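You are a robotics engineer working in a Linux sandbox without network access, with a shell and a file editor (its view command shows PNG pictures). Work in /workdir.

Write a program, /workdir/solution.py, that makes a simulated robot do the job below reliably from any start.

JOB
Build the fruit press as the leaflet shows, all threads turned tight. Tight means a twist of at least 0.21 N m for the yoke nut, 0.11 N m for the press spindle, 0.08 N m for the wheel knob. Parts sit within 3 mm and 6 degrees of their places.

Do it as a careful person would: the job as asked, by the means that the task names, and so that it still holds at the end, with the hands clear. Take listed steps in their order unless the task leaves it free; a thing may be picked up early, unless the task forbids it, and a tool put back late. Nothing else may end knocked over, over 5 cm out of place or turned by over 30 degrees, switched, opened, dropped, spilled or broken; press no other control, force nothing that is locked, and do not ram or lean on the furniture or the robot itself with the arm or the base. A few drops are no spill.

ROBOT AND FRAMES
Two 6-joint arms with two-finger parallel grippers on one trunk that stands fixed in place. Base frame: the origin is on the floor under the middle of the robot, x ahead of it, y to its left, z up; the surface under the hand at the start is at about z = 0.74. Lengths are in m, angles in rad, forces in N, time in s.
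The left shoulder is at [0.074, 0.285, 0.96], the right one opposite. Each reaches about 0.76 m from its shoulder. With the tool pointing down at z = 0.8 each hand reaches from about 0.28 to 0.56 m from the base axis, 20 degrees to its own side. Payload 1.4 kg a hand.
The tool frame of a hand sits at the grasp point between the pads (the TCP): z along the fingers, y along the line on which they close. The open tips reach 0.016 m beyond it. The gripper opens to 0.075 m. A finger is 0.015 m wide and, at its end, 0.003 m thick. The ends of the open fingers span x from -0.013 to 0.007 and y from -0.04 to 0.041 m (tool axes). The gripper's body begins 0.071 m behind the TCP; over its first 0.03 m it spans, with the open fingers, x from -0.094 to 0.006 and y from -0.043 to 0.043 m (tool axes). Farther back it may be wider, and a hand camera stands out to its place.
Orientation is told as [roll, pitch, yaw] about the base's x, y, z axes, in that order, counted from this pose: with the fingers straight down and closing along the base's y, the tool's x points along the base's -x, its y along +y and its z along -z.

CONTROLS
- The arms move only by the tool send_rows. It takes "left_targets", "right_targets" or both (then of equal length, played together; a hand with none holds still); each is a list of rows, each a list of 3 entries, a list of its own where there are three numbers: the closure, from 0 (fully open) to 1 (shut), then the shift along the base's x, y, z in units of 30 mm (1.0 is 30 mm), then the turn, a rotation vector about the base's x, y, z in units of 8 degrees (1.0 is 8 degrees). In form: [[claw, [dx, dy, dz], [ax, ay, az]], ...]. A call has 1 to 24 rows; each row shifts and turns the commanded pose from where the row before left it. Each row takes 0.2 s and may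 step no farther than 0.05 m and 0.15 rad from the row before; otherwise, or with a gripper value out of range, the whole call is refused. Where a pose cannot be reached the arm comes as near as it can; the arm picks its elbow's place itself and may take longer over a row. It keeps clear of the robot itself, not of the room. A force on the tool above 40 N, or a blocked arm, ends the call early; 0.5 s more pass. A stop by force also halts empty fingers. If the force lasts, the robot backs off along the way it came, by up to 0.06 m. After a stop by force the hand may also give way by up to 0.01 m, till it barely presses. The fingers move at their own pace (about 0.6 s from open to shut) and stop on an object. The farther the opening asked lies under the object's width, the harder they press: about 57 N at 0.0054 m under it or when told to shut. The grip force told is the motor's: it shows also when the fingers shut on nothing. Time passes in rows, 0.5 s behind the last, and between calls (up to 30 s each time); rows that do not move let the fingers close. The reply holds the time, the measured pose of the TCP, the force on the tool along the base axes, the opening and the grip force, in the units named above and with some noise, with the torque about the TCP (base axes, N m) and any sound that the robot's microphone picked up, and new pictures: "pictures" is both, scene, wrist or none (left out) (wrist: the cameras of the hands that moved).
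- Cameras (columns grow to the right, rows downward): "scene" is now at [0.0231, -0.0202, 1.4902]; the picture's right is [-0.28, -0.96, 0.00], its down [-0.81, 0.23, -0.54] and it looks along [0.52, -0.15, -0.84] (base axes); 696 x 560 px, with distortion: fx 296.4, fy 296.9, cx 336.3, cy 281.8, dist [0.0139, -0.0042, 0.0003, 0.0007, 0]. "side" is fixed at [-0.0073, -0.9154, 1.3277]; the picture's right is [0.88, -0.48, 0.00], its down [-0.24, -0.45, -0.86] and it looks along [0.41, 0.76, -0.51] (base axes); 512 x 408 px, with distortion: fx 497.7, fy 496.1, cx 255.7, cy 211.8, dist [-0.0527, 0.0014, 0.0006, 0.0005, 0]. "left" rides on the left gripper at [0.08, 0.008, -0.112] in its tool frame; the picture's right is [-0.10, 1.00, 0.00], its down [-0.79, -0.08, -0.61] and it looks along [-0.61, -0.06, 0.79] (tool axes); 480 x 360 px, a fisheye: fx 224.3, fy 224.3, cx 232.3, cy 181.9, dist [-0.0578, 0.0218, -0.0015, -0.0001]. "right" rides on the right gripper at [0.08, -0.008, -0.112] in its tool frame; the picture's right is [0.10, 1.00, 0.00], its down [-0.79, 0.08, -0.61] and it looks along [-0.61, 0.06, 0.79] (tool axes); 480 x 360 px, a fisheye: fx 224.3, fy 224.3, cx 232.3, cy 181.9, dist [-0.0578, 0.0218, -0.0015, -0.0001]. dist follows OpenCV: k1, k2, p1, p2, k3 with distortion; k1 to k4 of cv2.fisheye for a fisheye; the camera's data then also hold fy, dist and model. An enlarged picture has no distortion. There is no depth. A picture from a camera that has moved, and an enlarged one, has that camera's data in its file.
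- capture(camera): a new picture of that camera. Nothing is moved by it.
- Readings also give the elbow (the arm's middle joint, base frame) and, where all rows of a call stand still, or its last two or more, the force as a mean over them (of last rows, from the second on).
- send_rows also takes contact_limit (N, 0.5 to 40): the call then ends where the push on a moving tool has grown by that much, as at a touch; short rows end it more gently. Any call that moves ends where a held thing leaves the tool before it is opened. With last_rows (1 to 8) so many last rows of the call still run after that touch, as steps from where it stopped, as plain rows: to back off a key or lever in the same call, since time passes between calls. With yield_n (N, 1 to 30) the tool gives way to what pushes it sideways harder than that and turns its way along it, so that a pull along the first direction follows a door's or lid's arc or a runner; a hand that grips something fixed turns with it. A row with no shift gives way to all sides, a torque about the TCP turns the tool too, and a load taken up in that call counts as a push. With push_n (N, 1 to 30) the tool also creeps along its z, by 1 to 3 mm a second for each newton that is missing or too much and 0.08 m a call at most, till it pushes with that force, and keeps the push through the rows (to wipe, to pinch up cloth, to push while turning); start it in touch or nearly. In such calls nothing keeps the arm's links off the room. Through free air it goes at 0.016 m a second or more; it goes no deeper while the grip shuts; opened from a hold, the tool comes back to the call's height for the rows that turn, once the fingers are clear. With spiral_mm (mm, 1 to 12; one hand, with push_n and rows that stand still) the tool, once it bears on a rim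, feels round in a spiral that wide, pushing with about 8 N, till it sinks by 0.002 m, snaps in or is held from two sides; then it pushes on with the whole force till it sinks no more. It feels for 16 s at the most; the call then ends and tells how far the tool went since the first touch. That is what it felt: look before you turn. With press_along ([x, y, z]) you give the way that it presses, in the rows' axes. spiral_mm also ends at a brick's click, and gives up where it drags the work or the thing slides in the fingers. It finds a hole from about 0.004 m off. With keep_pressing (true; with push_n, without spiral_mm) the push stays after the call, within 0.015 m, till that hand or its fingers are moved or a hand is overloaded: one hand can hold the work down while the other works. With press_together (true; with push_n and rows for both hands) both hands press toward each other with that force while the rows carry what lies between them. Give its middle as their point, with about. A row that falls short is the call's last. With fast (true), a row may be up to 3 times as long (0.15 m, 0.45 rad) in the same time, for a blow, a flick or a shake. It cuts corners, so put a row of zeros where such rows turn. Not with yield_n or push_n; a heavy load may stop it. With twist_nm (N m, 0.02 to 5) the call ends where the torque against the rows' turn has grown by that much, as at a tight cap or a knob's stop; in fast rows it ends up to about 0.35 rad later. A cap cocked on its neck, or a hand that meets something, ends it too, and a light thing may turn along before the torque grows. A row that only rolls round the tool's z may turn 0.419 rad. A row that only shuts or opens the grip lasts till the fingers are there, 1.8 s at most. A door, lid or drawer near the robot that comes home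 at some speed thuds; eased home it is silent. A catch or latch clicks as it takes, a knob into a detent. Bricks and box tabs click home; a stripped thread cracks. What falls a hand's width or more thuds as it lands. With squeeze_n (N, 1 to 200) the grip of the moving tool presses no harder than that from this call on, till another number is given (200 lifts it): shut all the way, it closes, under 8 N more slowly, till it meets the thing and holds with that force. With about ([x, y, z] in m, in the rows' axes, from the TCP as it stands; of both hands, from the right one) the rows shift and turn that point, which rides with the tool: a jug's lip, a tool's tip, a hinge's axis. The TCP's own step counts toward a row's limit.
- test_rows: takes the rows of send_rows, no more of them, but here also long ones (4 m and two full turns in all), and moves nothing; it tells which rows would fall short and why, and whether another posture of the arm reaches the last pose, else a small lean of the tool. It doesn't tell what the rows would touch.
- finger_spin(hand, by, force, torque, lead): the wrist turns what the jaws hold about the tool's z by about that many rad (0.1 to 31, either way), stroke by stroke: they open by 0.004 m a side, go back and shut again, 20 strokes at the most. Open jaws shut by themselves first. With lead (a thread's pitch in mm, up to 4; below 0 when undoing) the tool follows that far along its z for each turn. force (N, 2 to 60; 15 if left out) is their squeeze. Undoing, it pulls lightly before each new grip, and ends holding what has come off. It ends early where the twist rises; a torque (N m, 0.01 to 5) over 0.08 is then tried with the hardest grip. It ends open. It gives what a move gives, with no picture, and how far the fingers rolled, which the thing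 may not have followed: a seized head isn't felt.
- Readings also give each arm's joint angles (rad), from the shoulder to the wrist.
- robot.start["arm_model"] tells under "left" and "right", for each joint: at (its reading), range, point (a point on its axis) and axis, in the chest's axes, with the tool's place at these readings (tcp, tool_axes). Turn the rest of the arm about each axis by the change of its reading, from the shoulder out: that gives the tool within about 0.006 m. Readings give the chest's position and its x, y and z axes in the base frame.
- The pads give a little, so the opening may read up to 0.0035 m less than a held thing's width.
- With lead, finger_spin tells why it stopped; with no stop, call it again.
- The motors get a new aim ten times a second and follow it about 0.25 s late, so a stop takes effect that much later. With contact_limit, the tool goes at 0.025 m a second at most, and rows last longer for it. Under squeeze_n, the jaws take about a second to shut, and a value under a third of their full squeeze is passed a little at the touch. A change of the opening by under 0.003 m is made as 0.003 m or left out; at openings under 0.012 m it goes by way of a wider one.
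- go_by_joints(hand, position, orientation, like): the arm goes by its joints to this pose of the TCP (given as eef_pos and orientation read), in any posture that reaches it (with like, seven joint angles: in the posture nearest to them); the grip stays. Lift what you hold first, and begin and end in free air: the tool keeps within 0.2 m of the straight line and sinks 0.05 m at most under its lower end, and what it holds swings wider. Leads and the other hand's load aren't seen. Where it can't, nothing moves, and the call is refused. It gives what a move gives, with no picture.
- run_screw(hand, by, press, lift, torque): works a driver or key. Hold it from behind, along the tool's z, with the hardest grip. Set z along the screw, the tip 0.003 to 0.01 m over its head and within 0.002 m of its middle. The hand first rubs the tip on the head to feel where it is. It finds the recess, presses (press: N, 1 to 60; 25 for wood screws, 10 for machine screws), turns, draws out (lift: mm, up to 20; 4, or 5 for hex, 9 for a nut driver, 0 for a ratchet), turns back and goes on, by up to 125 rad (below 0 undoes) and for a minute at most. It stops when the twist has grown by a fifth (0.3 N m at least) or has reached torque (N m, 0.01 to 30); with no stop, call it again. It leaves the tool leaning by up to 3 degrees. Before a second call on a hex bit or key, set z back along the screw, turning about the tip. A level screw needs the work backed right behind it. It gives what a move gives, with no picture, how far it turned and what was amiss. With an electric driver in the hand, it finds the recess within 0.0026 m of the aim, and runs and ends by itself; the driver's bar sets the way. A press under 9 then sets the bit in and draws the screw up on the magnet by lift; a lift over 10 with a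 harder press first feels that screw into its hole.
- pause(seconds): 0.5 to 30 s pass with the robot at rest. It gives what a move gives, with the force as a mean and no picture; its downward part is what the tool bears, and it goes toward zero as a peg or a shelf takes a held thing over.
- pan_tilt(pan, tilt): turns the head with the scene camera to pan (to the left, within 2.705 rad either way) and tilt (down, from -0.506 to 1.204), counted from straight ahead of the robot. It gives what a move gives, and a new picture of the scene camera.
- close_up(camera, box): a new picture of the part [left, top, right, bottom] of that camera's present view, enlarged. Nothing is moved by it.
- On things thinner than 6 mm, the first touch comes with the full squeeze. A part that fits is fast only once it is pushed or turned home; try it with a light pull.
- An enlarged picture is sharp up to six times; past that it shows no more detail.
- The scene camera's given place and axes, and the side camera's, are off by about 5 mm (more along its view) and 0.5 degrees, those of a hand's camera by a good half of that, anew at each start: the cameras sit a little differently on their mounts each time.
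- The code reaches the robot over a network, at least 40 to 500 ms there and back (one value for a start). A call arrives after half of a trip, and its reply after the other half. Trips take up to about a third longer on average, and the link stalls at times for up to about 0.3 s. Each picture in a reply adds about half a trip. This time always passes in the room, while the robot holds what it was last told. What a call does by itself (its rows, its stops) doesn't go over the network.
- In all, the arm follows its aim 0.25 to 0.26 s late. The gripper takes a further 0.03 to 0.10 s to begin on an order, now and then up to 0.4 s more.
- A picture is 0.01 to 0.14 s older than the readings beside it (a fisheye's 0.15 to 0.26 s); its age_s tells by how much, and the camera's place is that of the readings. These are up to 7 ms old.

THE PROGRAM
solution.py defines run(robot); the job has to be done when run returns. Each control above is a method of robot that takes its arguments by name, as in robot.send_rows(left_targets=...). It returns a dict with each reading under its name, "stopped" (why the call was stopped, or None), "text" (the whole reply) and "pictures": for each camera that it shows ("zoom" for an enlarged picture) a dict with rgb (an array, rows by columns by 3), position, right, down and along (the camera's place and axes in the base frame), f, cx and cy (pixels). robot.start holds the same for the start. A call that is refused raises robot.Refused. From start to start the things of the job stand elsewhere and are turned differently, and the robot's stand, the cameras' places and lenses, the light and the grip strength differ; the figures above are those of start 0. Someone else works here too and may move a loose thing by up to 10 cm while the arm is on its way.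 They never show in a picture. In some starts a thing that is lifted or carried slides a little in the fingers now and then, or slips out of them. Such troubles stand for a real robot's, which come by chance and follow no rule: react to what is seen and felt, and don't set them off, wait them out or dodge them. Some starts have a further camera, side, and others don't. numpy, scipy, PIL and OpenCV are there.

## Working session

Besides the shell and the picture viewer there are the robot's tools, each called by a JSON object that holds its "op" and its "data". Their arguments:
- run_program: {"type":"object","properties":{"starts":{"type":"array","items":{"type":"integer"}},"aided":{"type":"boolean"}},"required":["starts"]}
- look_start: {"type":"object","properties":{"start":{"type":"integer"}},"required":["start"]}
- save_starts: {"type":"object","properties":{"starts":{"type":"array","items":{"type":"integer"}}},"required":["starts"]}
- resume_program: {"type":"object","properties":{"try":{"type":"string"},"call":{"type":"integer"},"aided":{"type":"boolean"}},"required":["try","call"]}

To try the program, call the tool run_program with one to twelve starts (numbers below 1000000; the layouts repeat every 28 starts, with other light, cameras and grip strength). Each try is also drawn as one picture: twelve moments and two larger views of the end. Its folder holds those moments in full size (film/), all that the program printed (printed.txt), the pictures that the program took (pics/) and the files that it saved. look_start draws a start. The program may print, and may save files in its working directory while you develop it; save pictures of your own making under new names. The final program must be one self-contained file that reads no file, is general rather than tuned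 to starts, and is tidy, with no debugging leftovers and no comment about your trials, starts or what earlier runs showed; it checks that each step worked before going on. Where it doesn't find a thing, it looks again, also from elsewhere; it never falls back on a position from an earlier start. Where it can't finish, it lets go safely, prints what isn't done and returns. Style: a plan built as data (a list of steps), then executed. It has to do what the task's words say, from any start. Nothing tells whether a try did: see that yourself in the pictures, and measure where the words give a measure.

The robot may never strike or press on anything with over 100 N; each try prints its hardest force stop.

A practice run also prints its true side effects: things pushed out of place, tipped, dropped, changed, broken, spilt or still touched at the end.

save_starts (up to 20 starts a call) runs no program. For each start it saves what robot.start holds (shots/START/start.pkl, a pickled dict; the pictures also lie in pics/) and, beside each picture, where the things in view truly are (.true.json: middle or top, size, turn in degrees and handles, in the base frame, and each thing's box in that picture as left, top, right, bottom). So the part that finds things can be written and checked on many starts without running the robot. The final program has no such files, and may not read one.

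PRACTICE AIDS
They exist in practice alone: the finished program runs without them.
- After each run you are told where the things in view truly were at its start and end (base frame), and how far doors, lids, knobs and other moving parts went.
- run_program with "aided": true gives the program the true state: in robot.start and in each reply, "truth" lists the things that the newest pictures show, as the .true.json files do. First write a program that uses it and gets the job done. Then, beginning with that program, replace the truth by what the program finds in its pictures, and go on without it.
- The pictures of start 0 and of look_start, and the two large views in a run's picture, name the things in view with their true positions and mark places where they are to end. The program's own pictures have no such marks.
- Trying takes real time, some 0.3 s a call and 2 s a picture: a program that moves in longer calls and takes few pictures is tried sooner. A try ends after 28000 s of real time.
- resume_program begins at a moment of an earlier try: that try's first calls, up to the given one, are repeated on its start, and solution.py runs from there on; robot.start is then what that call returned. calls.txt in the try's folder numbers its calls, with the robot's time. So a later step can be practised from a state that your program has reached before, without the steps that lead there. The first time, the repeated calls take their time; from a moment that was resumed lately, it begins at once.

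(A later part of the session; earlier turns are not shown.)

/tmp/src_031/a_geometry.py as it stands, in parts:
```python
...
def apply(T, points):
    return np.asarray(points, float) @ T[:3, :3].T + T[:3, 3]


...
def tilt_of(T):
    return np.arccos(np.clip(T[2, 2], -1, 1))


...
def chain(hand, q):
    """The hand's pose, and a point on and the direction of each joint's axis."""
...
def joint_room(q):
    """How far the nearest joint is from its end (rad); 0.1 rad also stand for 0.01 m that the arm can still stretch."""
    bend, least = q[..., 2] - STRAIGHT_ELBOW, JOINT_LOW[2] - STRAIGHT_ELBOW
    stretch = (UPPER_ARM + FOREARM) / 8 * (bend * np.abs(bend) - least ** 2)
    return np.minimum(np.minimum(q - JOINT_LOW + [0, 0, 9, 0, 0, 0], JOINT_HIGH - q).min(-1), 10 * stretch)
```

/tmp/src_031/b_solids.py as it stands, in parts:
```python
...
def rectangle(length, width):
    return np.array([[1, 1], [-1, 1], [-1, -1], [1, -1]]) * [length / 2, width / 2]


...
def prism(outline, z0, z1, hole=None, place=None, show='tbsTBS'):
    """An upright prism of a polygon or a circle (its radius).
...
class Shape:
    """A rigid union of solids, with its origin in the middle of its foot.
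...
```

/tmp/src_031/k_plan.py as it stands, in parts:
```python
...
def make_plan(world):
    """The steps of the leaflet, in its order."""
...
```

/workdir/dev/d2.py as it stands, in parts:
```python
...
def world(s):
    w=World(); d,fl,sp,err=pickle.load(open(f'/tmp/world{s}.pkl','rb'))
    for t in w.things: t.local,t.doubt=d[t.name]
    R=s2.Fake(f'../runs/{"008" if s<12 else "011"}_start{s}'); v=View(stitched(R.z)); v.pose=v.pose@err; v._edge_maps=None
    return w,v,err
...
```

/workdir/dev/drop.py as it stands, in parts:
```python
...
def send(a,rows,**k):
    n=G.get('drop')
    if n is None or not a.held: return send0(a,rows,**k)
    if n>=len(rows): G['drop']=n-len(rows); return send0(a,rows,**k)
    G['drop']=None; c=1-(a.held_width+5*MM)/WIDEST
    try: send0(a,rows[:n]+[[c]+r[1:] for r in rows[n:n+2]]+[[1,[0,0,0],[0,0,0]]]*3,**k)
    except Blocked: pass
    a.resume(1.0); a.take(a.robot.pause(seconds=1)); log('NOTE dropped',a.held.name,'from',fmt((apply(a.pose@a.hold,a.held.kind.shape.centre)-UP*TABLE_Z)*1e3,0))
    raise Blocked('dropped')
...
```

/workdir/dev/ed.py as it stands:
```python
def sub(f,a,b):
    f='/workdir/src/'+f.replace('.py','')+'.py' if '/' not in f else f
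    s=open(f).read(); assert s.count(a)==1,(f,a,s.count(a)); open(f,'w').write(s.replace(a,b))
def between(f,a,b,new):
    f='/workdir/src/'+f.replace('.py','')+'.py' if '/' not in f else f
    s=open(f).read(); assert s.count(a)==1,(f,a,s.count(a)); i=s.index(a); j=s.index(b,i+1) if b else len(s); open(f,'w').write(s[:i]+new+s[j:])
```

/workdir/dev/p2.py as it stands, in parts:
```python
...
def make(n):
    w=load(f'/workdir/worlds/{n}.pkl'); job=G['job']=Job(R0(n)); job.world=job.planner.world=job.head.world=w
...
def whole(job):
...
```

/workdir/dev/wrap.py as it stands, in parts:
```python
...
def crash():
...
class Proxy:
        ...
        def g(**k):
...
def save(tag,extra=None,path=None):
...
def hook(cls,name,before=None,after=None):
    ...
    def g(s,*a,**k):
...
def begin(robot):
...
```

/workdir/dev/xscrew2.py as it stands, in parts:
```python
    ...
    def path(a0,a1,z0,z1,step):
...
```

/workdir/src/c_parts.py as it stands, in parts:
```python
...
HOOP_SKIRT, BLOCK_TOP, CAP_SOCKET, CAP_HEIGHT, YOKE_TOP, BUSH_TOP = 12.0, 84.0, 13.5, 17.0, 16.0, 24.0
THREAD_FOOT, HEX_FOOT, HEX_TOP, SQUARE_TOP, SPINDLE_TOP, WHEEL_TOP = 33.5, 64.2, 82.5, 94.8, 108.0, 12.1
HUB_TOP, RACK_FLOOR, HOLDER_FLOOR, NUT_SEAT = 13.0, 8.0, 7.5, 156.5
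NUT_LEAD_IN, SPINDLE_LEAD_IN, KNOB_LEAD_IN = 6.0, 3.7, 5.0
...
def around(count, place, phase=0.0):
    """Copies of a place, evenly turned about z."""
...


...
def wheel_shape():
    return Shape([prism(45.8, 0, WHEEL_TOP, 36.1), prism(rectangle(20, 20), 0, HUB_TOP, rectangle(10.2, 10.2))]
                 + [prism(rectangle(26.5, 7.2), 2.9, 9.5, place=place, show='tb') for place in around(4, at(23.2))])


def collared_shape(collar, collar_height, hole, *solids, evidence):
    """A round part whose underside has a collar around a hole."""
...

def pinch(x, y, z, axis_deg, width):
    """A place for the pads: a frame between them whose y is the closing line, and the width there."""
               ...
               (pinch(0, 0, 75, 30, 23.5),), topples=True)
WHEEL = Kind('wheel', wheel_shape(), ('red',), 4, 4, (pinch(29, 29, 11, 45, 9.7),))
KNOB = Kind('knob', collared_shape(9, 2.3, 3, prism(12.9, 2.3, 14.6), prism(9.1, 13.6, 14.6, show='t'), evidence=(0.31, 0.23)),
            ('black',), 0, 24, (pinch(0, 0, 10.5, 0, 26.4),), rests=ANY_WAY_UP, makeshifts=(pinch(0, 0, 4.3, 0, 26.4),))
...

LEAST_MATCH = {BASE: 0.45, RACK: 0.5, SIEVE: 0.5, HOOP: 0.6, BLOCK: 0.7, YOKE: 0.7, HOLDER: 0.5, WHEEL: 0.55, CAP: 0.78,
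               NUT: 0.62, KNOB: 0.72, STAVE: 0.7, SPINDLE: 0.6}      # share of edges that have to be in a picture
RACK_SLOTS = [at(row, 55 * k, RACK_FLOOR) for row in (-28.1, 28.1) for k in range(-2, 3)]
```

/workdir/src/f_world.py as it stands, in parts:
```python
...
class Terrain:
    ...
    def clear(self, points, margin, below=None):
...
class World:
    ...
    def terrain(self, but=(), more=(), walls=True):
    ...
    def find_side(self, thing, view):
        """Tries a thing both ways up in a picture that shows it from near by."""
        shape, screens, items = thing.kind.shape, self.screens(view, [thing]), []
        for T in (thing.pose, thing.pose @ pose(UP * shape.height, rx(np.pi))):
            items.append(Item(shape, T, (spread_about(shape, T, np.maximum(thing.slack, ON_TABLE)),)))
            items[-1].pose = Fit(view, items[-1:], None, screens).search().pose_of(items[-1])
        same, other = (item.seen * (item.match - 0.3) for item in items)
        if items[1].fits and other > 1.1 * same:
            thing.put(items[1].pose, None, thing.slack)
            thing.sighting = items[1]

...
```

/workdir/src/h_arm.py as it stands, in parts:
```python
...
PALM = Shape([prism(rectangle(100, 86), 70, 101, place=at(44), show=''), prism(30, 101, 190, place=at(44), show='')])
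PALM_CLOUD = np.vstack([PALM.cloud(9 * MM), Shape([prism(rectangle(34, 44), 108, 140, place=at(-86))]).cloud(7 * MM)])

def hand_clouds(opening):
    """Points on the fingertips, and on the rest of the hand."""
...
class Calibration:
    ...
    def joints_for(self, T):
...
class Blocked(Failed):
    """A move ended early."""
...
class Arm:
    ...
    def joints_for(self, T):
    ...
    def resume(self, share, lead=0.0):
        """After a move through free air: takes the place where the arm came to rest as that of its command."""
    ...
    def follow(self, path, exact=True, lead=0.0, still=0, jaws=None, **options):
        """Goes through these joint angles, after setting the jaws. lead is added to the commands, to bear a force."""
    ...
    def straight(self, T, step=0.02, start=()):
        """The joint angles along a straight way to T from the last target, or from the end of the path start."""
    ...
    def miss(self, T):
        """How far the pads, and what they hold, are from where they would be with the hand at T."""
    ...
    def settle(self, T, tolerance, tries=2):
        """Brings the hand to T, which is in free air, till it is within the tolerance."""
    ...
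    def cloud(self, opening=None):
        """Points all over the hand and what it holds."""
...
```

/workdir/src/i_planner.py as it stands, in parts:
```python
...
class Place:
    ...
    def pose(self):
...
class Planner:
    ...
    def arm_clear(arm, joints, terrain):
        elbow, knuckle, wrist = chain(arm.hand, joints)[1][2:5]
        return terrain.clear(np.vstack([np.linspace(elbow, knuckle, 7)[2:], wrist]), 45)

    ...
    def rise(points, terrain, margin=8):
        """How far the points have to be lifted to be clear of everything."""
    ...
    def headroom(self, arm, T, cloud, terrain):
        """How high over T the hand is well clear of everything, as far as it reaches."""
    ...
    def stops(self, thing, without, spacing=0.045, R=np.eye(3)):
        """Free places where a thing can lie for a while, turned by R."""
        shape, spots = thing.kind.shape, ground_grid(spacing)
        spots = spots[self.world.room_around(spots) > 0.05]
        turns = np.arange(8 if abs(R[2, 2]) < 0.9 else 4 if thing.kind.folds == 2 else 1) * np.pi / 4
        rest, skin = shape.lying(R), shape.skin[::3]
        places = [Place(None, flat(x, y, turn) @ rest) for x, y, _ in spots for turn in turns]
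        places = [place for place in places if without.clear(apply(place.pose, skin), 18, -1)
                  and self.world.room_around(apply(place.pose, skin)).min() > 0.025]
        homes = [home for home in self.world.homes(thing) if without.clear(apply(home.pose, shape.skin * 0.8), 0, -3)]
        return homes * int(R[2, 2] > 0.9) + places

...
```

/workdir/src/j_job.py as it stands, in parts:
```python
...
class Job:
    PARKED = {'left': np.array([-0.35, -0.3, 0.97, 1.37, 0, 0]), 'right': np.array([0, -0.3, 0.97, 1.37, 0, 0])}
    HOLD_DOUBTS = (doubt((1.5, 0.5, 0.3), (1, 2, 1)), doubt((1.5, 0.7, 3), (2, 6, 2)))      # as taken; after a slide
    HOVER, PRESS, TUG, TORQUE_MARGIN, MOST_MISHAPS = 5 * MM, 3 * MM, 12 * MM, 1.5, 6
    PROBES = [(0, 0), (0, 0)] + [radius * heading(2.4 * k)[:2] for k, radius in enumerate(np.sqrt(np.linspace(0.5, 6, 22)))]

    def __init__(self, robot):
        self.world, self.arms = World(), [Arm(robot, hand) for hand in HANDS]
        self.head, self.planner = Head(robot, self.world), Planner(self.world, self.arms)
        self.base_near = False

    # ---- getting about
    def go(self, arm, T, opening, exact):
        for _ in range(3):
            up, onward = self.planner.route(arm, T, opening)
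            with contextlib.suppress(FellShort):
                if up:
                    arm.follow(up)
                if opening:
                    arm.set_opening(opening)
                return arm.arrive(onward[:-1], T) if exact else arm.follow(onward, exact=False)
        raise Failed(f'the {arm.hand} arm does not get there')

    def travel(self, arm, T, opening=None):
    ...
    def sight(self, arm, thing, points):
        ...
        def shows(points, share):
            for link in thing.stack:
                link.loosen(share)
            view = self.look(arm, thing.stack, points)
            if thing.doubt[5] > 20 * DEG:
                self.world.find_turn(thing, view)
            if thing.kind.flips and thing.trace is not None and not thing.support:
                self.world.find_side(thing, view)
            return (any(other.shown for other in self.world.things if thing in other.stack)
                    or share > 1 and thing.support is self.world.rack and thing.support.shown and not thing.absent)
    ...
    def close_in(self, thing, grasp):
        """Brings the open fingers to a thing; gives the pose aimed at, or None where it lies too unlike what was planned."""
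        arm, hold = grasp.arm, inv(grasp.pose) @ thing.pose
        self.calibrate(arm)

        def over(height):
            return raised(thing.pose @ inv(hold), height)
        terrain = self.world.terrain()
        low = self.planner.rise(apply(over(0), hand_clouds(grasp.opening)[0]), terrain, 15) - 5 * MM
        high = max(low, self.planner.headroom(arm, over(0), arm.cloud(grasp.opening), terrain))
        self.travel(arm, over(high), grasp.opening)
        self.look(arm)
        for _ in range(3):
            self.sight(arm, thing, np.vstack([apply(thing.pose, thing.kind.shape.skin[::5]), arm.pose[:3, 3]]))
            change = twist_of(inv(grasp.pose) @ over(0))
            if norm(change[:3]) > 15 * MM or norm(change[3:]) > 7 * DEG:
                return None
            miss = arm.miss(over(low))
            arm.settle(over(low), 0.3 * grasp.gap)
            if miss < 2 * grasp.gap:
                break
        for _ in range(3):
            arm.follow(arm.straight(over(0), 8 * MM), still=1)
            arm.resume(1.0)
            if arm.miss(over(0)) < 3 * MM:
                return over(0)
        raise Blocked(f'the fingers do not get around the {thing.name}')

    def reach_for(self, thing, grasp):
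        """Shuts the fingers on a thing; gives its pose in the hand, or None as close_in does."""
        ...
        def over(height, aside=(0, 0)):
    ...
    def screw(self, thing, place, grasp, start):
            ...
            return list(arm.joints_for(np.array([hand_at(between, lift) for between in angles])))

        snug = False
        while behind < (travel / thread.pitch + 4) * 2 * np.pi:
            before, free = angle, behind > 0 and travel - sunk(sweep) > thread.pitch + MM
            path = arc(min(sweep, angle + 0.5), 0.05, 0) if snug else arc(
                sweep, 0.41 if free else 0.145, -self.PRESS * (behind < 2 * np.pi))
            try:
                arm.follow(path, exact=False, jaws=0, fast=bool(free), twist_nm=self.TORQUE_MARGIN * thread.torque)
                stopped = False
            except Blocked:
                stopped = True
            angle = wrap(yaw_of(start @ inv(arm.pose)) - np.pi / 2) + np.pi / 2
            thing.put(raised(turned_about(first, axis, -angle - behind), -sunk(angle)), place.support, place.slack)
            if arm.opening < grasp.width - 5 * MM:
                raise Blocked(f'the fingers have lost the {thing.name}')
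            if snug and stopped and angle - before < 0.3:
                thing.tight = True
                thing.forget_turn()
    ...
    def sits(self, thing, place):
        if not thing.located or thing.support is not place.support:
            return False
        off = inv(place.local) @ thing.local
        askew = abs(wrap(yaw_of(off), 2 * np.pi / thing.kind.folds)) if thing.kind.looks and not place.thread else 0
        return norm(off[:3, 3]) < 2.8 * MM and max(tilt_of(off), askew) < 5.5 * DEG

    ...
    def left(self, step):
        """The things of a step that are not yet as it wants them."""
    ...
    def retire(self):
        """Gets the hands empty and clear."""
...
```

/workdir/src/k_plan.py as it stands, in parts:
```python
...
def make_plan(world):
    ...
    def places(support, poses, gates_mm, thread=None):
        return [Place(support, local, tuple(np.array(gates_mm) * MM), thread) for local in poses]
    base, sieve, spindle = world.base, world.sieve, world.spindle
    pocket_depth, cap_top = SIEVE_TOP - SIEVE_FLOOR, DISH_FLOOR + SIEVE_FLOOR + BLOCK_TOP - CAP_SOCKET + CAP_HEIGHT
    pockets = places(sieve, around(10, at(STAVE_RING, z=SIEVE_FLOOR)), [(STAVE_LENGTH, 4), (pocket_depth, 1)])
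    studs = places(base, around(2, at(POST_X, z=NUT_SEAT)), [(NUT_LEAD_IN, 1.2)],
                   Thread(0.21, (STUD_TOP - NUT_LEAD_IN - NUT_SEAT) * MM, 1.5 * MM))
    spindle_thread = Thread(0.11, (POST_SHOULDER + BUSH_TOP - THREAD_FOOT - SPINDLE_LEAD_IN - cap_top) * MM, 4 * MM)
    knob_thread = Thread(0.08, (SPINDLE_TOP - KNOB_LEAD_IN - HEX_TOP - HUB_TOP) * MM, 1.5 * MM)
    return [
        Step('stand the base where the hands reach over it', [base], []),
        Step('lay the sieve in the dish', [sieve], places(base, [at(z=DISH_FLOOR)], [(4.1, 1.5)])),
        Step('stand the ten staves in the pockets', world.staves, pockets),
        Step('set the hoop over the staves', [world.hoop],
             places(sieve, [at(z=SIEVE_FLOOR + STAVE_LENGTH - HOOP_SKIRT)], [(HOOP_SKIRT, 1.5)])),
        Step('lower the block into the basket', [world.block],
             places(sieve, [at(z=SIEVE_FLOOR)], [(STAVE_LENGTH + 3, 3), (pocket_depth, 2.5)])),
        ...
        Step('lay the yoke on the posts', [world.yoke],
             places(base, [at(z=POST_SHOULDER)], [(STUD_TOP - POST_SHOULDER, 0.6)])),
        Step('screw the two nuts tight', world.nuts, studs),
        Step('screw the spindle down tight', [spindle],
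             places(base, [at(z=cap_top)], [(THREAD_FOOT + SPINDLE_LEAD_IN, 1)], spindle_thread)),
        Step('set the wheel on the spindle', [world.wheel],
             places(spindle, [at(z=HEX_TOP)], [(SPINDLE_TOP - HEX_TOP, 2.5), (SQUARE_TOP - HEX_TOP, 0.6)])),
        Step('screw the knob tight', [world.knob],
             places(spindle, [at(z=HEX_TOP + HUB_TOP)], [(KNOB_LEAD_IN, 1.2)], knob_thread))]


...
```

```bash
cd /workdir; export OMP_NUM_THREADS=1 OPENBLAS_NUM_THREADS=1; cp -r src /tmp/src_032; cat > dev/e_.py <<'E'
from ed import *
sub('c_parts',"""    return Shape([prism(45.8, 0, WHEEL_TOP, 36.1), prism(rectangle(20, 20), 0, HUB_TOP, rectangle(10.2, 10.2))]
                 + [prism(rectangle(26.5, 7.2), 2.9, 9.5, place=place, show='tb') for place in around(4, at(23.2))])""",
"""    return Shape([prism(46.3, 1.5, WHEEL_TOP, 38.1), prism(rectangle(20, 20), 0, WHEEL_TOP, rectangle(11.2, 11.2))]
                 + [prism(rectangle(28, 7.2), 2.9, 9.5, place=place, show='tb') for place in around(4, at(24))])""")
sub('c_parts',"94.8, 108.0, 12.1","94.8, 108.0, 13.0")
sub('c_parts',"HUB_TOP, RACK_FLOOR, HOLDER_FLOOR, NUT_SEAT = 13.0, 8.0, 7.5, 156.5","RACK_FLOOR, HOLDER_FLOOR, NUT_SEAT = 8.0, 7.5, POST_SHOULDER + YOKE_TOP")
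sub('c_parts',"pinch(29, 29, 11, 45, 9.7)","pinch(29.8, 29.8, 11, 45, 8.6)")
sub('c_parts',"collared_shape(9, 2.3, 3, prism(12.9, 2.3, 14.6), prism(9.1, 13.6, 14.6, show='t'), evidence=(0.31, 0.23))","collared_shape(8, 2.3, 3, prism(13.4, 2.3, 14.6), evidence=(0.34, 0.25))")
sub('k_plan',"HEX_TOP - HUB_TOP) * MM, 1.5 * MM)","HEX_TOP - WHEEL_TOP) * MM, 1.25 * MM)")
sub('k_plan',"HEX_TOP + HUB_TOP","HEX_TOP + WHEEL_TOP")
sub('h_arm',"""PALM_CLOUD = np.vstack([PALM.cloud(9 * MM), Shape([prism(rectangle(34, 44), 108, 140, place=at(-86))]).cloud(7 * MM)])""",
"""CAMERA = Shape([prism(rectangle(34, 44), 108, 140, place=at(-86)), prism(rectangle(84, 20), 112, 130, place=at(-28))])
PALM_CLOUD = np.vstack([PALM.cloud(9 * MM), CAMERA.cloud(7 * MM)])""")
sub('i_planner',"""        elbow, knuckle, wrist = chain(arm.hand, joints)[1][2:5]
        return terrain.clear(np.vstack([np.linspace(elbow, knuckle, 7)[2:], wrist]), 45)""",
"""        _, points, axes = chain(arm.hand, joints)
        elbow, knuckle, wrist = points[2:5]
        motor = wrist + np.outer((0, 0.035, 0.07), axes[4])
        return terrain.clear(np.vstack([np.linspace(elbow, knuckle, 7)[2:], motor]), 45)""")
sub('j_job',"""        for _ in range(3):
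            arm.follow(arm.straight(over(0), 8 * MM), still=1)
            arm.resume(1.0)
            if arm.miss(over(0)) < 3 * MM:
                return over(0)
        raise Blocked(f'the fingers do not get around the {thing.name}')
""","""        arm.follow(arm.straight(over(0), 8 * MM), still=1)
        arm.resume(0.5)
        arm.settle(over(0), 3 * MM)
        if arm.miss(over(0)) > 4.5 * MM:
            raise Blocked(f'the fingers do not get around the {thing.name}')
        return over(0)
""")
sub('j_job',"""            if thing.kind.flips and thing.trace is not None and not thing.support:
""","""            if thing.kind.flips and thing.trace is not None and not thing.support and view.faces(thing.pose):
""")
sub('j_job',"HOVER, PRESS, TUG, TORQUE_MARGIN, MOST_MISHAPS = 5 * MM, 3 * MM, 12 * MM, 1.5, 6","HOVER, PRESS, TUG, MOST_MISHAPS = 5 * MM, 3 * MM, 12 * MM, 6\n    TORQUE_MARGIN, WRIST_FRICTION = 1.5, 0.1")
sub('j_job',"""                arm.follow(path, exact=False, jaws=0, fast=bool(free), twist_nm=self.TORQUE_MARGIN * thread.torque)
""","""                arm.follow(path, exact=False, jaws=0, fast=bool(free),
                           twist_nm=self.TORQUE_MARGIN * thread.torque + self.WRIST_FRICTION)
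""")
sub('j_job',"""        return norm(off[:3, 3]) < 2.8 * MM and max""","""        return norm(off[:3, 3] * [1, 1, 0.7 if place.thread else 1]) < 2.8 * MM and max""")
E
(cd dev; python3 e_.py); sed -n 1,58p src/d_vision.py; cat dev/allsurvey.sh dev/allplan.sh dev/p2.py; sed -i "s/a.resume(1.0); a.take(a.robot.pause/a.resume(1.0); a.unladen_aim=a.aim; a.take(a.robot.pause/" dev/drop.py
```

```text
# ---------------------------------------------------------------- pictures

class View:
    """A picture with its camera."""

    def __init__(self, picture):
        self.rgb = picture['rgb']
        self.size = np.array(self.rgb.shape[1::-1])
        self.focal = np.array([picture['f'], picture.get('fy', picture['f'])])
        self.centre = np.array([picture['cx'], picture['cy']])
        self.model, self.dist = picture.get('model'), picture.get('dist')
        u, _, v = np.linalg.svd(np.c_[picture['right'], picture['down'], picture['along']])
        self.pose = pose(picture['position'], u @ v)
        smooth = cv2.GaussianBlur(self.rgb.astype(np.float32), (0, 0), 0.7)
        self.gx = cv2.Sobel(smooth, cv2.CV_32F, 1, 0, scale=1 / 8)
        self.gy = cv2.Sobel(smooth, cv2.CV_32F, 0, 1, scale=1 / 8)
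        self.faint = max(1.5, 1.7 * np.median(np.sqrt((self.gx ** 2 + self.gy ** 2).sum(2))[::3, ::3]))
        self.screens, self._edge_maps = [], {}      # screens: the parts of the hand in it

    def palette(self):
        return Palette(self)

    def _pixels(self, local):
        k = self.dist
        if self.model == 'fisheye':
            r = norm(local[..., :2], axis=-1, keepdims=True) + 1e-12
            angle = np.arctan2(r, local[..., 2:])
            plane = local[..., :2] / r * angle * np.polyval([*k[::-1], 1], angle ** 2)
        else:
            plane = local[..., :2] / np.maximum(local[..., 2:], 1e-3)
            if self.model == 'radial':
                a, b = plane[..., :1], plane[..., 1:]
                r2 = np.minimum(a * a + b * b, 3)
                plane = plane * (1 + k[0] * r2 + k[1] * r2 * r2) + np.concatenate(
                    [2 * k[2] * a * b + k[3] * (r2 + 2 * a * a), k[2] * (r2 + 2 * b * b) + 2 * k[3] * a * b], -1)
        return plane * self.focal + self.centre

    def project(self, points):
        return self._pixels((np.asarray(points, float) - self.pose[:3, 3]) @ self.pose[:3, :3])

    def slopes(self, points):
        """The points' pixels, and how these move with the points (n by 2 by 3)."""
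        pixels = self.project(points)
        return pixels, np.stack([(self.project(points + step) - pixels) / 1e-5 for step in np.eye(3) * 1e-5], -1)

    def inside(self, pixels, border=3):
        within = ((pixels >= border) & (pixels <= self.size - 1 - border)).all(-1)
        if self.model == 'fisheye':
            within &= norm((pixels - self.centre) / self.focal, axis=-1) < 1.02
        return within

    def colours(self, pixels):
        where = np.clip(np.round(pixels).astype(int), 0, self.size - 1)
        return self.rgb[where[..., 1], where[..., 0]].astype(float)

    def _strength(self, across2, along2):
export OMP_NUM_THREADS=1 OPENBLAS_NUM_THREADS=1; cd /workdir/dev
python3 s2.py 008_start{0..9} > /tmp/sa.txt 2>&1 & python3 s2.py 008_start{10,11} 011_start{12..19} > /tmp/sb.txt 2>&1; wait; cat /tmp/sa.txt /tmp/sb.txt | sed 's/array//g'
export OMP_NUM_THREADS=1 OPENBLAS_NUM_THREADS=1; cd /workdir/dev
python3 p2.py {0..9} > /tmp/pa.txt 2>&1 & python3 p2.py {10..19} > /tmp/pb.txt 2>&1; wait; cat /tmp/pa.txt /tmp/pb.txt
# the whole job on a perfect kinematic robot, without pictures

from wrap import *
W=sys.modules["wrap"]; W.log=lambda *a:None; W.save=lambda *a,**k:None
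OUT=[]; S=dict(width=None,rows=0,turn=0)
class R0:
    def __init__(s,n): s.start=pickle.load(open(f'/workdir/shots/{n}/start.pkl','rb'))
def send(a,rows,**k):
    S['rows']+=len(rows)+5; a.motors=a.target-a.play*a.sides
    a.opening=max((1-a.closure)*WIDEST,S['width'] if a.closure==1 else 0)
    if 'twist_nm' in k:
        th,pl=S['screw']; S['turn']+=th.pose[2,3]-pl.pose[2,3]<.0004
        if S['turn']>0:
            if S['turn']>1: a.target=S['t']; a.motors=a.target-a.play*a.sides
            else: a.target=(S['t']+a.target)/2; a.motors=a.target-a.play*a.sides
            S['t']=a.target; raise Blocked('twist')
    S['t']=a.target
Arm._send=send
class Seen: fits=True
def look(j,arm,wanted=(),points=None,half=0):
    arm.calibration.looks+=1
    for t in j.world.things: t.sighting=Seen; t.doubt=np.minimum(t.doubt,.01) if t.doubt is not None else None
Job.look=look
def rf(j,t,g): S['width']=g.width; S['turn']=0
hook(Job,'reach_for',rf); hook(Job,'screw',lambda j,t,p,*a:S.update(screw=(t,p)))
def bc(j,th,mv):
    a=mv.take.arm; OUT.append((th.name.split()[-1][:5]+':' if th.kind is not STAVE else '')+f'{a.hand[0]}{np.degrees(tilt_of(mv.take.pose)):.0f}'+('' if mv.take.firm else 'm')+('' if mv.take.gap>.009 else f'g{mv.take.gap*1e3:.0f}')+('' if mv.give.gap>.009 else f'G{mv.give.gap*1e3:.0f}')+(f's{j.planner.sweep(a,mv.give.pose,mv.place.pose[:3,3],-1):.1f}' if mv.place.thread else '')+('>' if mv.place.support in (None,j.world.rack,j.world.holder) else ''))
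hook(Job,'carry',bc)
hook(Job,'pull',lambda j,g,s:OUT.append(f'pull{norm(s)*1e3:.0f}{g.arm.hand[0]}'))
hook(Job,'rake',lambda j,t,g,s:OUT.append(f'SLIDE {t.name} {g.arm.hand[0]}{np.degrees(tilt_of(g.pose)):.0f} {fmt(s*1e3,0)}'))
def rec(j,m): raise KeyError(m)
Job.recover=rec; World.find_side=lambda *a:None; Job.caught=lambda *a:True
def make(n):
    w=load(f'/workdir/worlds/{n}.pkl'); job=G['job']=Job(R0(n)); job.world=job.planner.world=job.head.world=w
    for t,xy in {7:{w.cap:(0.385,0.098),w.nuts[1]:(0.363,0.033),w.knob:(0.352,-0.03)},1:{w.cap:(0.21,-0.287)},12:{w.wheel:(0.2,0.55)}}.get(n,{}).items():
        if not t.located: t.put(flat(*xy),None,ON_TABLE)
    for a in job.arms: a.target=a.farthest=job.PARKED[a.hand].copy(); a.motors=a.target.copy(); a.parked=True; a.aim=forward(a.hand,a.motors); a.opening=.07; a.mount_known=True
    return job
def whole(job):
    for st in make_plan(job.world): job.do(st)
if __name__=='__main__':
  for n in map(int,sys.argv[1:]):
    t0=time.time(); OUT.clear(); S['rows']=0; job=make(n)
    try: whole(job)
    except KeyError as e: e=e.args[0]; OUT.append('FAILED '+str(e)+' @'+'<'.join(f.name for f in traceback.extract_tb(e.__traceback__)[::-1] if f.name!='g')[:40])
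    print(n,' '.join(OUT),f"[{S['rows']*.2:.0f}s {time.time()-t0:.0f}cpu]",flush=True)
```

```bash
cd /workdir; export OMP_NUM_THREADS=1 OPENBLAS_NUM_THREADS=1; cat > dev/e_.py <<'E'
from ed import *
sub('j_job'," and not thing.support and view.faces(thing.pose):"," and not thing.support:")
sub('f_world','''        """Tries a thing both ways up in a picture that shows it from near by."""
        shape, screens, items = thing.kind.shape, self.screens(view, [thing]), []
''','''        """Tries a thing both ways up in a picture that shows it from near by, and not edge on."""
        sight_line = apply(inv(thing.pose), view.pose[:3, 3])
        if abs(sight_line[2]) < 0.4 * norm(sight_line):
            return
        shape, screens, items = thing.kind.shape, self.screens(view, [thing]), []
''')
E
(cd dev; python3 e_.py); bash dev/allsurvey.sh 2>&1 | cut -c1-230; bash dev/allplan.sh 2>&1 | cut -c1-420
```

```text
0 8 missing [] base87 rack85 siev71 hoop85 bloc92 yoke91 hold87 whee67 cap94 nut84 nut78 knob85 spin53 err 10.0
1 7 missing ['thrust cap'] base87 rack82 siev76 hoop82 bloc93 yoke94 hold88 whee71 nut79 nut80 knob86 spin51 err 11.0
2 7 missing ['hand wheel'] base89 rack77 siev78 hoop86 bloc92 yoke94 hold92 cap91 nut87 nut81 knob88 spin55 err 10.0
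3 6 missing [] base86 rack86 siev69 hoop85 bloc92 yoke92 hold86 whee68 cap90 nut87 nut86 knob88 spin56 err 10.0
4 7 missing [] base88 rack86 siev76 hoop87 bloc92 yoke94 hold89 whee71 cap92 nut85 nut84 knob85 spin49 err 11.0
5 6 missing [] base87 rack83 siev82 hoop80 bloc89 yoke94 hold87 whee70 cap86 nut82 nut77 knob81 spin45 err 10.0
6 6 missing [] base88 rack85 siev76 hoop84 bloc93 yoke91 hold86 whee71 cap91 nut77 nut77 knob88 spin49 err 10.0
7 6 missing ['thrust cap', 'second nut', 'knob'] base89 rack85 siev79 hoop85 bloc92 yoke91 hold89 whee73 nut84 spin50 err 10.0
8 6 missing [] base88 rack84 siev78 hoop86 bloc92 yoke94 hold95 whee72 cap92 nut78 nut80 knob85 spin57 err 10.0
9 6 missing ['knob'] base87 rack79 siev84 hoop84 bloc90 yoke94 hold90 whee74 cap88 nut82 nut77 spin49 err 10.0
10 8 missing [] base87 rack85 siev76 hoop84 bloc90 yoke93 hold90 whee70 cap83 nut82 nut79 knob84 spin47 err 10.0
11 7 missing [] base88 rack86 siev77 hoop84 bloc92 yoke91 hold88 whee73 cap94 nut82 nut85 knob86 spin52 err 11.0
12 10 missing ['hand wheel'] base87 rack88 siev79 hoop82 bloc89 yoke90 hold90 cap92 nut81 nut78 knob87 spin50 err 8.0
13 9 missing [] base88 rack84 siev81 hoop87 bloc91 yoke93 hold88 whee75 cap91 nut81 nut79 knob82 spin45 err 10.0
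14 8 missing [] base84 rack86 siev69 hoop85 bloc93 yoke93 hold89 whee67 cap86 nut83 nut82 knob88 spin55 err 10.0
15 10 missing [] base86 rack84 siev80 hoop82 bloc91 yoke92 hold88 whee70 cap90 nut80 nut81 knob84 spin48 err 10.0
16 8 missing [] base88 rack87 siev75 hoop84 bloc92 yoke91 hold85 whee73 cap91 nut85 nut86 knob85 spin47 err 11.0
17 9 missing [] base87 rack84 siev77 hoop81 bloc91 yoke92 hold90 whee74 cap87 nut76 nut79 knob82 spin52 err 10.0
18 8 missing [] base87 rack85 siev79 hoop76 bloc90 yoke92 hold89 whee76 cap91 nut83 nut79 knob85 spin56 err 10.0
19 8 missing [] base88 rack85 siev72 hoop87 bloc93 yoke95 hold86 whee74 cap90 nut83 nut79 knob88 spin54 err 10.0
0 cap:r0> knob:r0G6> pull120r sieve:r0 r0 r0 r0 r10 r10 r10 r0 r10 r10G6 r20 hoop:l50 block:r10 cap:r0 yoke:r0 nut:r0s3.2 nut:l0> nut:r10s2.7 spind:r10s2.4 wheel:l40 knob:r20g6> knob:r10s2.9 [1320s 32cpu]
1 pull20r sieve:r0 r0 r10 r0 r10 r10 r10 r10 r10G6 r20 r20 hoop:l50 block:r10 cap:r10g6 yoke:r0 nut:r0s3.2 nut:r10s3.0 spind:r10s2.6 wheel:l10> wheel:r10 knob:r10s2.9 [1199s 26cpu]
2 pull30r sieve:r0 r0 r0 r0 r20 r10 r0m> r10 r10 r10G6 r20 r30 hoop:l30 block:r0 cap:r0 yoke:r0 nut:r0s3.2 nut:l0> nut:r0s3.2 spind:r10s2.7 FAILED the hand wheel is not where it was @advance<do [1019s 28cpu]
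3 cap:r0> nut:r0> nut:r20g6> pull160r sieve:l10 r20 r0 r0 r10 r0 r10 r10 r10 r10G6 r20 SLIDE hoop l40 (-99 14 0) hoop:l30 block:r20 cap:r0 yoke:r0g4 nut:r0s3.2 nut:r10s2.4 spind:r10s2.1 wheel:l30 knob:r10s2.7 [1291s 35cpu]
4 nut:r0> nut:r0> knob:r0> pull170r sieve:l10 r20 r20 r0 r0 r10 r10 r10 r0 r10 r10G6 hoop:l40 block:r20 cap:r20 yoke:r0 nut:r0s3.2 nut:r10s2.8 spind:r10s2.4 wheel:l20 knob:r10s2.9 [1285s 33cpu]
5 sieve:r0 r0 r0 r0 r10 r10 r10 r0 r10G6 r20 r10 hoop:r0 block:r10 cap:r0 yoke:r0 nut:r0s3.2 nut:r10s3.1 spind:r10s2.5 wheel:l20> wheel:r10 knob:r30s2.5 [1175s 26cpu]
6 knob:r0> pull70r sieve:r0 r0 r0 r0 r10 r10 r10 r10G6 r0 r20 r20 hoop:l40 block:r10 cap:r20 yoke:r0m> yoke:r0 nut:r0s3.2 nut:l20> nut:r10s3.2 spind:r10s2.6 wheel:l0> wheel:r10 knob:r0s1.5 [1336s 33cpu]
7 knob:r0> pull110r sieve:l0 r10 r0 r10 r10 r0 r0 r10G6 r10 r20 r20 hoop:l50 block:r20 cap:r10 yoke:r10 nut:r10g4s1.3 nut:l20s1.9 spind:r20s2.0 wheel:l40 knob:r20s2.1 [1325s 28cpu]
8 sieve:r0 r0 r0 r0 r10 r10 r10 r0 r10 r10G6 r20 hoop:l40 block:r10 cap:r0 yoke:r0g6 nut:r0s3.2 nut:l0> nut:r10s2.8 spind:r10s2.4 wheel:l20> wheel:r10 knob:r10s2.5 [1239s 26cpu]
9 sieve:r0 r0 r0 r0 r10 r10 r10g6 r10 r10 r10G6 r20 hoop:r30 block:r10 cap:r0 yoke:r0 nut:r0s3.2 nut:l0> nut:r10s2.8 spind:r10s2.4 wheel:l0> wheel:r10 FAILED the knob is not where it was @advance<do [1022s 28cpu]
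10 knob:r0> pull90r sieve:l20 r10 r0 r0 r10 r0 r10 r10 r10 r10G6 r10> r20 hoop:l30 block:r10 cap:r0 yoke:r0 nut:r0s3.2 nut:r10s2.5 spind:r10s2.2 wheel:l30 knob:r10s2.9 [1236s 30cpu]
11 cap:r0> nut:r0> knob:r30> pull210r sieve:l30 r0 r0 r0 r10 r10 r10 r10G6 r0 r20 r20 hoop:l50 block:r30 cap:r10 yoke:r0 nut:r0s3.2 nut:r0s3.2 spind:r20s2.6 wheel:l40 knob:r40> knob:r0s3.2 [1291s 29cpu]
12 cap:l0> nut:l0> pull170l sieve:l0 r0 r10 r10 r10G6 r20 r20 r20 r30 r20 r20> l30 hoop:l0 block:l50 cap:l0 yoke:r30m> yoke:l10 nut:l0s3.2 nut:l10s2.1 spind:r60s2.2 wheel:l20 knob:r20> knob:l0s3.2 FAILED the left arm does not reach that far @route<go<travel<close_in<reach_for<carry [1240s 41cpu]
13 cap:r0> nut:l10> knob:r0> pull170r sieve:l20 r0 r0 r10 r10 r0 r0 r10 r10 r10G6 r20 hoop:l50 block:r30 cap:r0 yoke:r10 nut:r0s3.2 SLIDE second nut l64 (-99 11 0) nut:l40s2.2 spind:r20s2.0 wheel:l40 knob:r10s2.1 [1322s 37cpu]
14 pull50r sieve:r0 r0 r0 r0 r10 r10 r10 r0 r0 r10G6 r20 hoop:r30 block:r10 cap:r0 yoke:r0m> yoke:r0 nut:r0s3.2 nut:r10s3.0 spind:r10s2.4 wheel:l0> wheel:r10 knob:r10s2.9 [1218s 28cpu]
15 cap:r0> nut:r0> pull90r sieve:r0 r10 r0 r0 r10 r0 r10 r10 r10 r10G6 r20 hoop:l20 block:r0 cap:r0 yoke:r0g6 nut:r0s3.2 nut:l20s1.9 spind:r10s2.2 wheel:l30 knob:r10s2.9 [1272s 31cpu]
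16 cap:r0> nut:r0> pull180r sieve:l20 r0 r0 r0 r10 r10 r0 r10 r10 r10G6 r20 SLIDE hoop l40 (-98 18 0) hoop:l30 block:r30 cap:r0 yoke:r0 nut:r0s3.2 nut:r10s3.0 spind:r10s2.4 wheel:l40 knob:r20s2.5 [1250s 36cpu]
17 knob:r0> pull80r sieve:l0 r0 r0 r0 r10 r10 r0 r10 r10 r10G6 r20 hoop:l30 block:r20 cap:r0 yoke:r0 nut:r0s3.2 nut:r10s2.7 spind:r10s2.3 wheel:l0> wheel:r10 knob:r10s2.9 [1238s 26cpu]
18 nut:r0> pull70r sieve:r0 r0 r0 r0 r10 r10 r10 r0 r0 r10G6 r20 hoop:l30 block:r20 cap:r0 yoke:r0 nut:r0s3.2 nut:r10s2.8 spind:r10s2.4 wheel:l0> wheel:r10 knob:r20s2.6 [1247s 29cpu]
19 pull70r sieve:r0 r0 r0 r0 r10 r10 r10 r0 r10G6 r10 r20 hoop:l40 block:r10 cap:r0 yoke:r0 nut:r0s3.2 nut:r0s3.2 spind:r20s2.4 wheel:l0> wheel:r10 knob:r0s3.2 [1183s 26cpu]
```

```bash
cd /workdir/dev; export OMP_NUM_THREADS=1 OPENBLAS_NUM_THREADS=1; cat s2.py; DEBUG=1 python3 s2.py 008_start2 008_start9 2>&1 | grep "wheel\|knob" | cut -c1-150; cat > t1.py <<'E'
from p2 import *
job=make(12)
def ci(j,t,g):
    if t.kind is KNOB:
        ter=j.world.terrain(); print(t.middle,g.arm.hand,np.degrees(tilt_of(g.pose)),g.cost,joint_room(g.arm.joints_for(g.pose)),[j.planner.rise(apply(g.pose,hand_clouds(g.opening)[0]),ter,m) for m in (15,8,3)], j.world.base.pose[:3,3])
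hook(Job,'close_in',ci)
try: whole(job)
except KeyError as e: print(e)
E
python3 t1.py; sed -n '/^def candidates/,$p' ../src/e_survey.py
```

```text
from wrap import *
class Fake:
    def __init__(s,d):
        s.full=loadpic(sorted(glob.glob(d+'/pics/*_scene.png'))[-1]); s.z=[p for p in map(loadpic,sorted(glob.glob(d+'/pics/*zoom.png'))) if p['position'][2]>1.4]; s.i=0; s.boxes=[]
    def capture(s,camera): return {'pictures':{'scene':s.full}}
def survey(d):
    R=Fake(d); w=World(); H=Head(R,w)
    def enl(whole,points): H.v=H._view(stitched(R.z)); return H.v
    H.enlarged=enl; fits=[]; f0=w.fit; w.fit=lambda *a,**k:(fits.append(f0(*a,**k)),fits[-1])[1]
    H.survey(); del w.fit; return w,H,fits[-1],R
def topmap(w,k=2):
    T=w.terrain(); im=cv2.applyColorMap(np.clip(np.sqrt(T.heights/800.)*255,0,255).astype('uint8'),cv2.COLORMAP_JET)
    im[(np.kron(w.spare>0,np.ones((5,5)))>0)&(T.heights==0)]=(200,200,200)
    return im[::-1,::-1][::k,::k].copy()
def dumpw(w,s):
    class P(pickle.Pickler):
        def persistent_id(s,o): return o.name if isinstance(o,Kind) else None
    for t in w.things: t.sighting=None
    os.makedirs('/workdir/worlds',exist_ok=True)
    with gzip.open(f'/workdir/worlds/{s}.pkl','wb',1) as f: P(f).dump(w)
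if __name__=='__main__':
  for d in sys.argv[1:]:
    t0=time.time(); w,H,F,R=survey('../runs/'+d); s=int(d.split('start')[1]); errs=[]
    names={'press base':w.base,'sieve base':w.sieve,'top hoop':w.hoop,'press block':w.block,'thrust cap':w.cap,'press yoke':w.yoke}
    for t in truth(s%28):
        th=names.get(t['name'])
        if th and th.located: errs.append(np.round((th.middle[:2]-t['centre'][:2])*1000).astype(int).tolist())
    print(s,round(time.time()-t0),'missing',[t.name for t in w.things if not t.located],' '.join(f'{t.name.split()[-1][:4]}{t.sighting.match*100:.0f}' for t in w.things[:13] if t.sighting),'err',np.abs(errs-np.mean(errs,0)).max().round())
    cv2.imwrite(f'../v/s{s}.png',draw(F,1)); cv2.imwrite(f'../v/m{s}.png',topmap(w,3)); dumpw(w,s)
hand wheel [562. 207. 746.] 0 1 0.54 0.92
hand wheel [569. 208. 746.] 0 1 0.34 0.54
hand wheel [548. 206. 746.] 0 1 0.25 0.54
hand wheel [556. 197. 746.] 0 1 0.25 0.47
knob [ 259. -194.  747.] 0 1 0.85 1.18
knob [ 256. -192.  747.] 0 1 0.69 1.06
knob [ 253. -194.  747.] 0 1 0.52 0.86
2 6 missing ['hand wheel'] base89 rack77 siev78 hoop86 bloc92 yoke94 hold92 cap91 nut87 nut81 knob88 spin55 err 10.0
hand wheel [517. 259. 746.] 0 1 0.6 0.97
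hand wheel [505. 263. 746.] 0 1 0.29 0.56
hand wheel [510. 247. 746.] 0 1 0.26 0.53
hand wheel [524. 261. 746.] 0 1 0.32 0.5
knob [ 234. -184.  747.] 0 1 0.72 1.06
knob [ 233. -184.  747.] 0 1 0.66 0.99
knob [ 240. -189.  747.] 0 1 0.6 0.82
knob [ 789. -133.  747.] 0 1 0.48 0.71
9 6 missing ['knob'] base87 rack79 siev84 hoop84 bloc90 yoke94 hold90 whee74 cap88 nut82 nut77 spin49 err 10.0
[ 0.3574 -0.0604  0.7473] right 19.999999999999993 1.3962170092187591 0.6077339590546478 [np.float64(0.18270411543806409), np.float64(0.004335226226355286), 0.0] [0.3399 0.0502 0.74  ]
[ 0.395  -0.08    0.7473] left 0.0 1.0969019449694497 0.3363673663230975 [np.float64(0.16850000000000004), np.float64(0.0035000000000000517), 0.0] [0.3399 0.0502 0.74  ]
Failed('the left arm does not reach that far')
def candidates(view, mask, shape, rest, looks, places, count=4):
    """The likeliest poses of a shape on the table, by its colour's mask and by the picture's edges."""
    edges, tops, beside = outline_from_above(shape, rest)
    reach = norm(tops[:, :2], axis=1).max()
    turns = [rz(yaw) for yaw in (np.arange(0, 2 * np.pi / looks, min(0.25, 0.005 / reach)) if looks else [0])]
    places = places[view.inside(view.project(places))]
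    if not len(places):
        return []
    maps, mask = view.edge_maps(), np.pad(mask, 1)

    def scores(places, turns, by_edges):
        pixels, slopes = (a.astype(np.float32) for a in view.slopes(places))

        def cells(points):
            where = (slopes.reshape(-1, 3) @ points.T.astype(np.float32)).reshape(len(places), 2, -1) + pixels[..., None]
            return tuple(np.clip(where[:, k] + 1.5, 0, view.size[k] + 1).astype(np.int32) for k in (1, 0))
        rows = []
        for turn in turns:
            rows.append(0.4 * mask[cells(tops @ turn.T)].mean(1) - 0.4 * mask[cells(beside @ turn.T)].mean(1))
            if by_edges:
                along = slopes @ turn @ edges[:, 3:].T
                direction = np.round(np.arctan2(along[:, 0], -along[:, 1]) / (np.pi / 8)).astype(int) % 8
                rows[-1] += maps[(direction, *cells(edges[:, :3] @ turn.T))].mean(1)
        return np.array(rows)
    places = places[np.argsort(-scores(places, turns[::4], False).max(0))[:500]]
    places = (places[:, None] + np.array(list(itertools.product((-2, 2), (-2, 2), (0,)))) * MM).reshape(-1, 3)
    table, found = scores(places, turns, True), []
    for _ in range(count):
        turn, place = np.unravel_index(table.argmax(), table.shape)
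        found.append(pose(places[place], turns[turn]) @ rest)
        table[:, norm(places - places[place], axis=1) < min(0.5 * reach, 0.012)] = -9
    return found


def colour_share(view, mask, shape, T, rest, screens):
    """How much of the visible top of a shape at T has its colour."""
    points = apply(T @ inv(rest), outline_from_above(shape, rest)[1])
    pixels = view.project(points[~hidden(points, view.pose[:3, 3], screens)])
    return mask[tuple(pixels[view.inside(pixels)].round().astype(int).T[::-1])].sum() / max(len(pixels), 10)
```

```bash
cd /workdir; export OMP_NUM_THREADS=1 OPENBLAS_NUM_THREADS=1; cat > dev/e_.py <<'E'
from ed import *
sub('c_parts',"WHEEL: 0.55","WHEEL: 0.48"); sub('c_parts',"KNOB: 0.72","KNOB: 0.66")
sub('j_job',"""        low = self.planner.rise(apply(over(0), hand_clouds(grasp.opening)[0]), terrain, 15) - 5 * MM
        high = max(low, self.planner.headroom(arm, over(0), arm.cloud(grasp.opening), terrain))
        self.travel(arm, over(high), grasp.opening)
""","""        high = self.planner.headroom(arm, over(0), arm.cloud(grasp.opening), terrain)
        wide, narrow = (self.planner.rise(apply(over(0), hand_clouds(grasp.opening)[0]), terrain, margin) for margin in (15, 6))
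        low = min(wide - 5 * MM, max(high, narrow))
        self.travel(arm, over(max(low, high)), grasp.opening)
""")
sub('i_planner',"""        places = [place for place in places if without.clear(apply(place.pose, skin), 18, -1)
                  and self""","""        places = [place for place in places if without.clear(apply(place.pose, skin), 18, -1)
                  and without.clear(apply(place.pose, skin), 45, -100) and self""")
E
(cd dev; python3 e_.py); bash dev/allsurvey.sh 2>&1 | cut -d']' -f1 | tr '\n' ';'; cd dev; python3 p2.py 0 2 9 12 > /tmp/pa.txt 2>&1 & python3 p2.py 3 4 7 11 13 >/tmp/pb.txt 2>&1; wait; cat /tmp/pa.txt /tmp/pb.txt | cut -c1-400
```

```text
0 6 missing [;1 5 missing ['thrust cap';2 6 missing [;3 6 missing [;4 6 missing [;5 6 missing [;6 7 missing [;7 7 missing ['thrust cap', 'second nut', 'knob';8 7 missing [;9 7 missing [;10 6 missing [;11 6 missing [;12 8 missing ['hand wheel';13 9 missing [;14 7 missing [;15 10 missing [;16 9 missing [;17 9 missing [;18 7 missing [;19 6 missing [;0 cap:r0> knob:r0> pull120r sieve:r0 r0 r0 r0 r10 r10 r10 r0 r10 r10G6 r20 hoop:l50 block:r10 cap:r0 yoke:r0 nut:r0s3.2 nut:l0> nut:r10s2.7 spind:r10s2.4 wheel:l40 knob:r10s2.9 [1288s 28cpu]
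2 pull30r sieve:r0 r0 r0 r0 r20 r10 r0m> r10 r10 r10G6 r20 r40 hoop:l40 block:r0 cap:r0 yoke:r0 nut:r0s3.2 nut:l0> nut:r0s3.2 spind:r10s2.7 wheel:l0> wheel:r10 knob:r0s3.2 [1241s 31cpu]
9 sieve:r0 r0 r0 r0 r10 r10 r10g6 r10 r10 r10G6 r20 hoop:r30 block:r10 cap:r0 yoke:r0 nut:r0s3.2 nut:l0> nut:r10s2.8 spind:r10s2.4 wheel:l0> wheel:r10 knob:r10s2.9 [1184s 26cpu]
12 cap:l0> nut:l0> pull170l sieve:l0 r0 r10 r10 r10G6 r20 r20 r20 r30 r20 r20> l30 hoop:l0 block:l50 cap:l0 yoke:r20m> yoke:r10 nut:l0s3.2 nut:l10s2.1 spind:r60s2.2 wheel:l20 knob:r20> knob:l10s2.8 [1397s 36cpu]
3 cap:r0> nut:r0> nut:r20g6> pull160r sieve:l10 r20 r0 r0 r10 r0 r10 r10 r10 r10G6 r20 SLIDE hoop l40 (-99 14 0) hoop:l30 block:r20 cap:r0 yoke:r0g4 nut:r0s3.2 nut:r10s2.4 spind:r10s2.1 wheel:l30 knob:r10s2.7 [1291s 32cpu]
4 nut:r0> nut:r0> knob:r0> pull170r sieve:l10 r20 r20 r0 r0 r10 r10 r10 r0 r10 r10G6 hoop:l40 block:r20 cap:r20 yoke:r0 nut:r0s3.2 nut:r10s2.8 spind:r10s2.4 wheel:l20 knob:r10s2.9 [1286s 27cpu]
7 knob:r0> pull110r sieve:l0 r10 r0 r10 r10 r0 r0 r10G6 r10 r20 r20 hoop:l50 block:r20 cap:r10 yoke:r10 nut:r10g4s1.3 nut:l20s1.9 spind:r20s2.0 wheel:l40 knob:r20s2.1 [1325s 25cpu]
11 cap:r0> nut:l20> knob:r0> pull210r sieve:l30 r0 r0 r0 r10 r10 r10 r10G6 r0 r20 r20 hoop:l50 block:r30 cap:r10 yoke:r0 nut:r0s3.2 nut:r20s3.2 spind:r20s2.6 wheel:l40 knob:r10s2.7 [1288s 24cpu]
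13 cap:r0> nut:l0> knob:r0> pull170r sieve:l20 r0 r0 r10 r10 r0 r0 r10 r10 r10G6 r20 hoop:l50 block:r30 cap:r0 yoke:r10 nut:r20s3.1 SLIDE second nut l64 (-99 11 0) nut:l40s2.2 spind:r20s2.0 wheel:l40 knob:r10s2.1 [1324s 30cpu]
```

```bash
cd /workdir; sed -n '1,3p;20,24p' runs/032_start3/calls.txt | cut -c1-300; ls runs/032_start3/pics | wc -l; ls runs/032_start3/pics | head -5; ls runs/032_start3/looks/*.pic | wc -l; ls runs/032_start0/pics | wc -l;  ls runs/032_start0/looks/*.pic | wc -l; du -sh runs states; df -h /workdir | tail -1
cat > solution.py <<'E'
import sys
sys.path.insert(0,'/workdir/dev')
from drop import *
def run(robot):
    try:
        job,_=begin(robot); plan=make_plan(job.world)
        try:
            for step in plan: job.do(step)
        except Exception: crash()
        job.retire(); save('end'); print([s.text for s in plan if job.left(s)])
    except Exception: crash()
E
cp solution.py dev/sol_full.py
```

```text
1 0.9 s send_rows
2 1.3 s close_up
3 5.1 s send_rows
20 40.0 s send_rows
21 40.4 s capture
22 41.0 s close_up
23 44.6 s send_rows
24 48.2 s send_rows
134
000_left.json
000_left.png
000_right.json
000_right.png
000_scene.json
63
258
125
3.1G	runs
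208M	states
/dev/vda        252G  5.8G   76G   8% /
```

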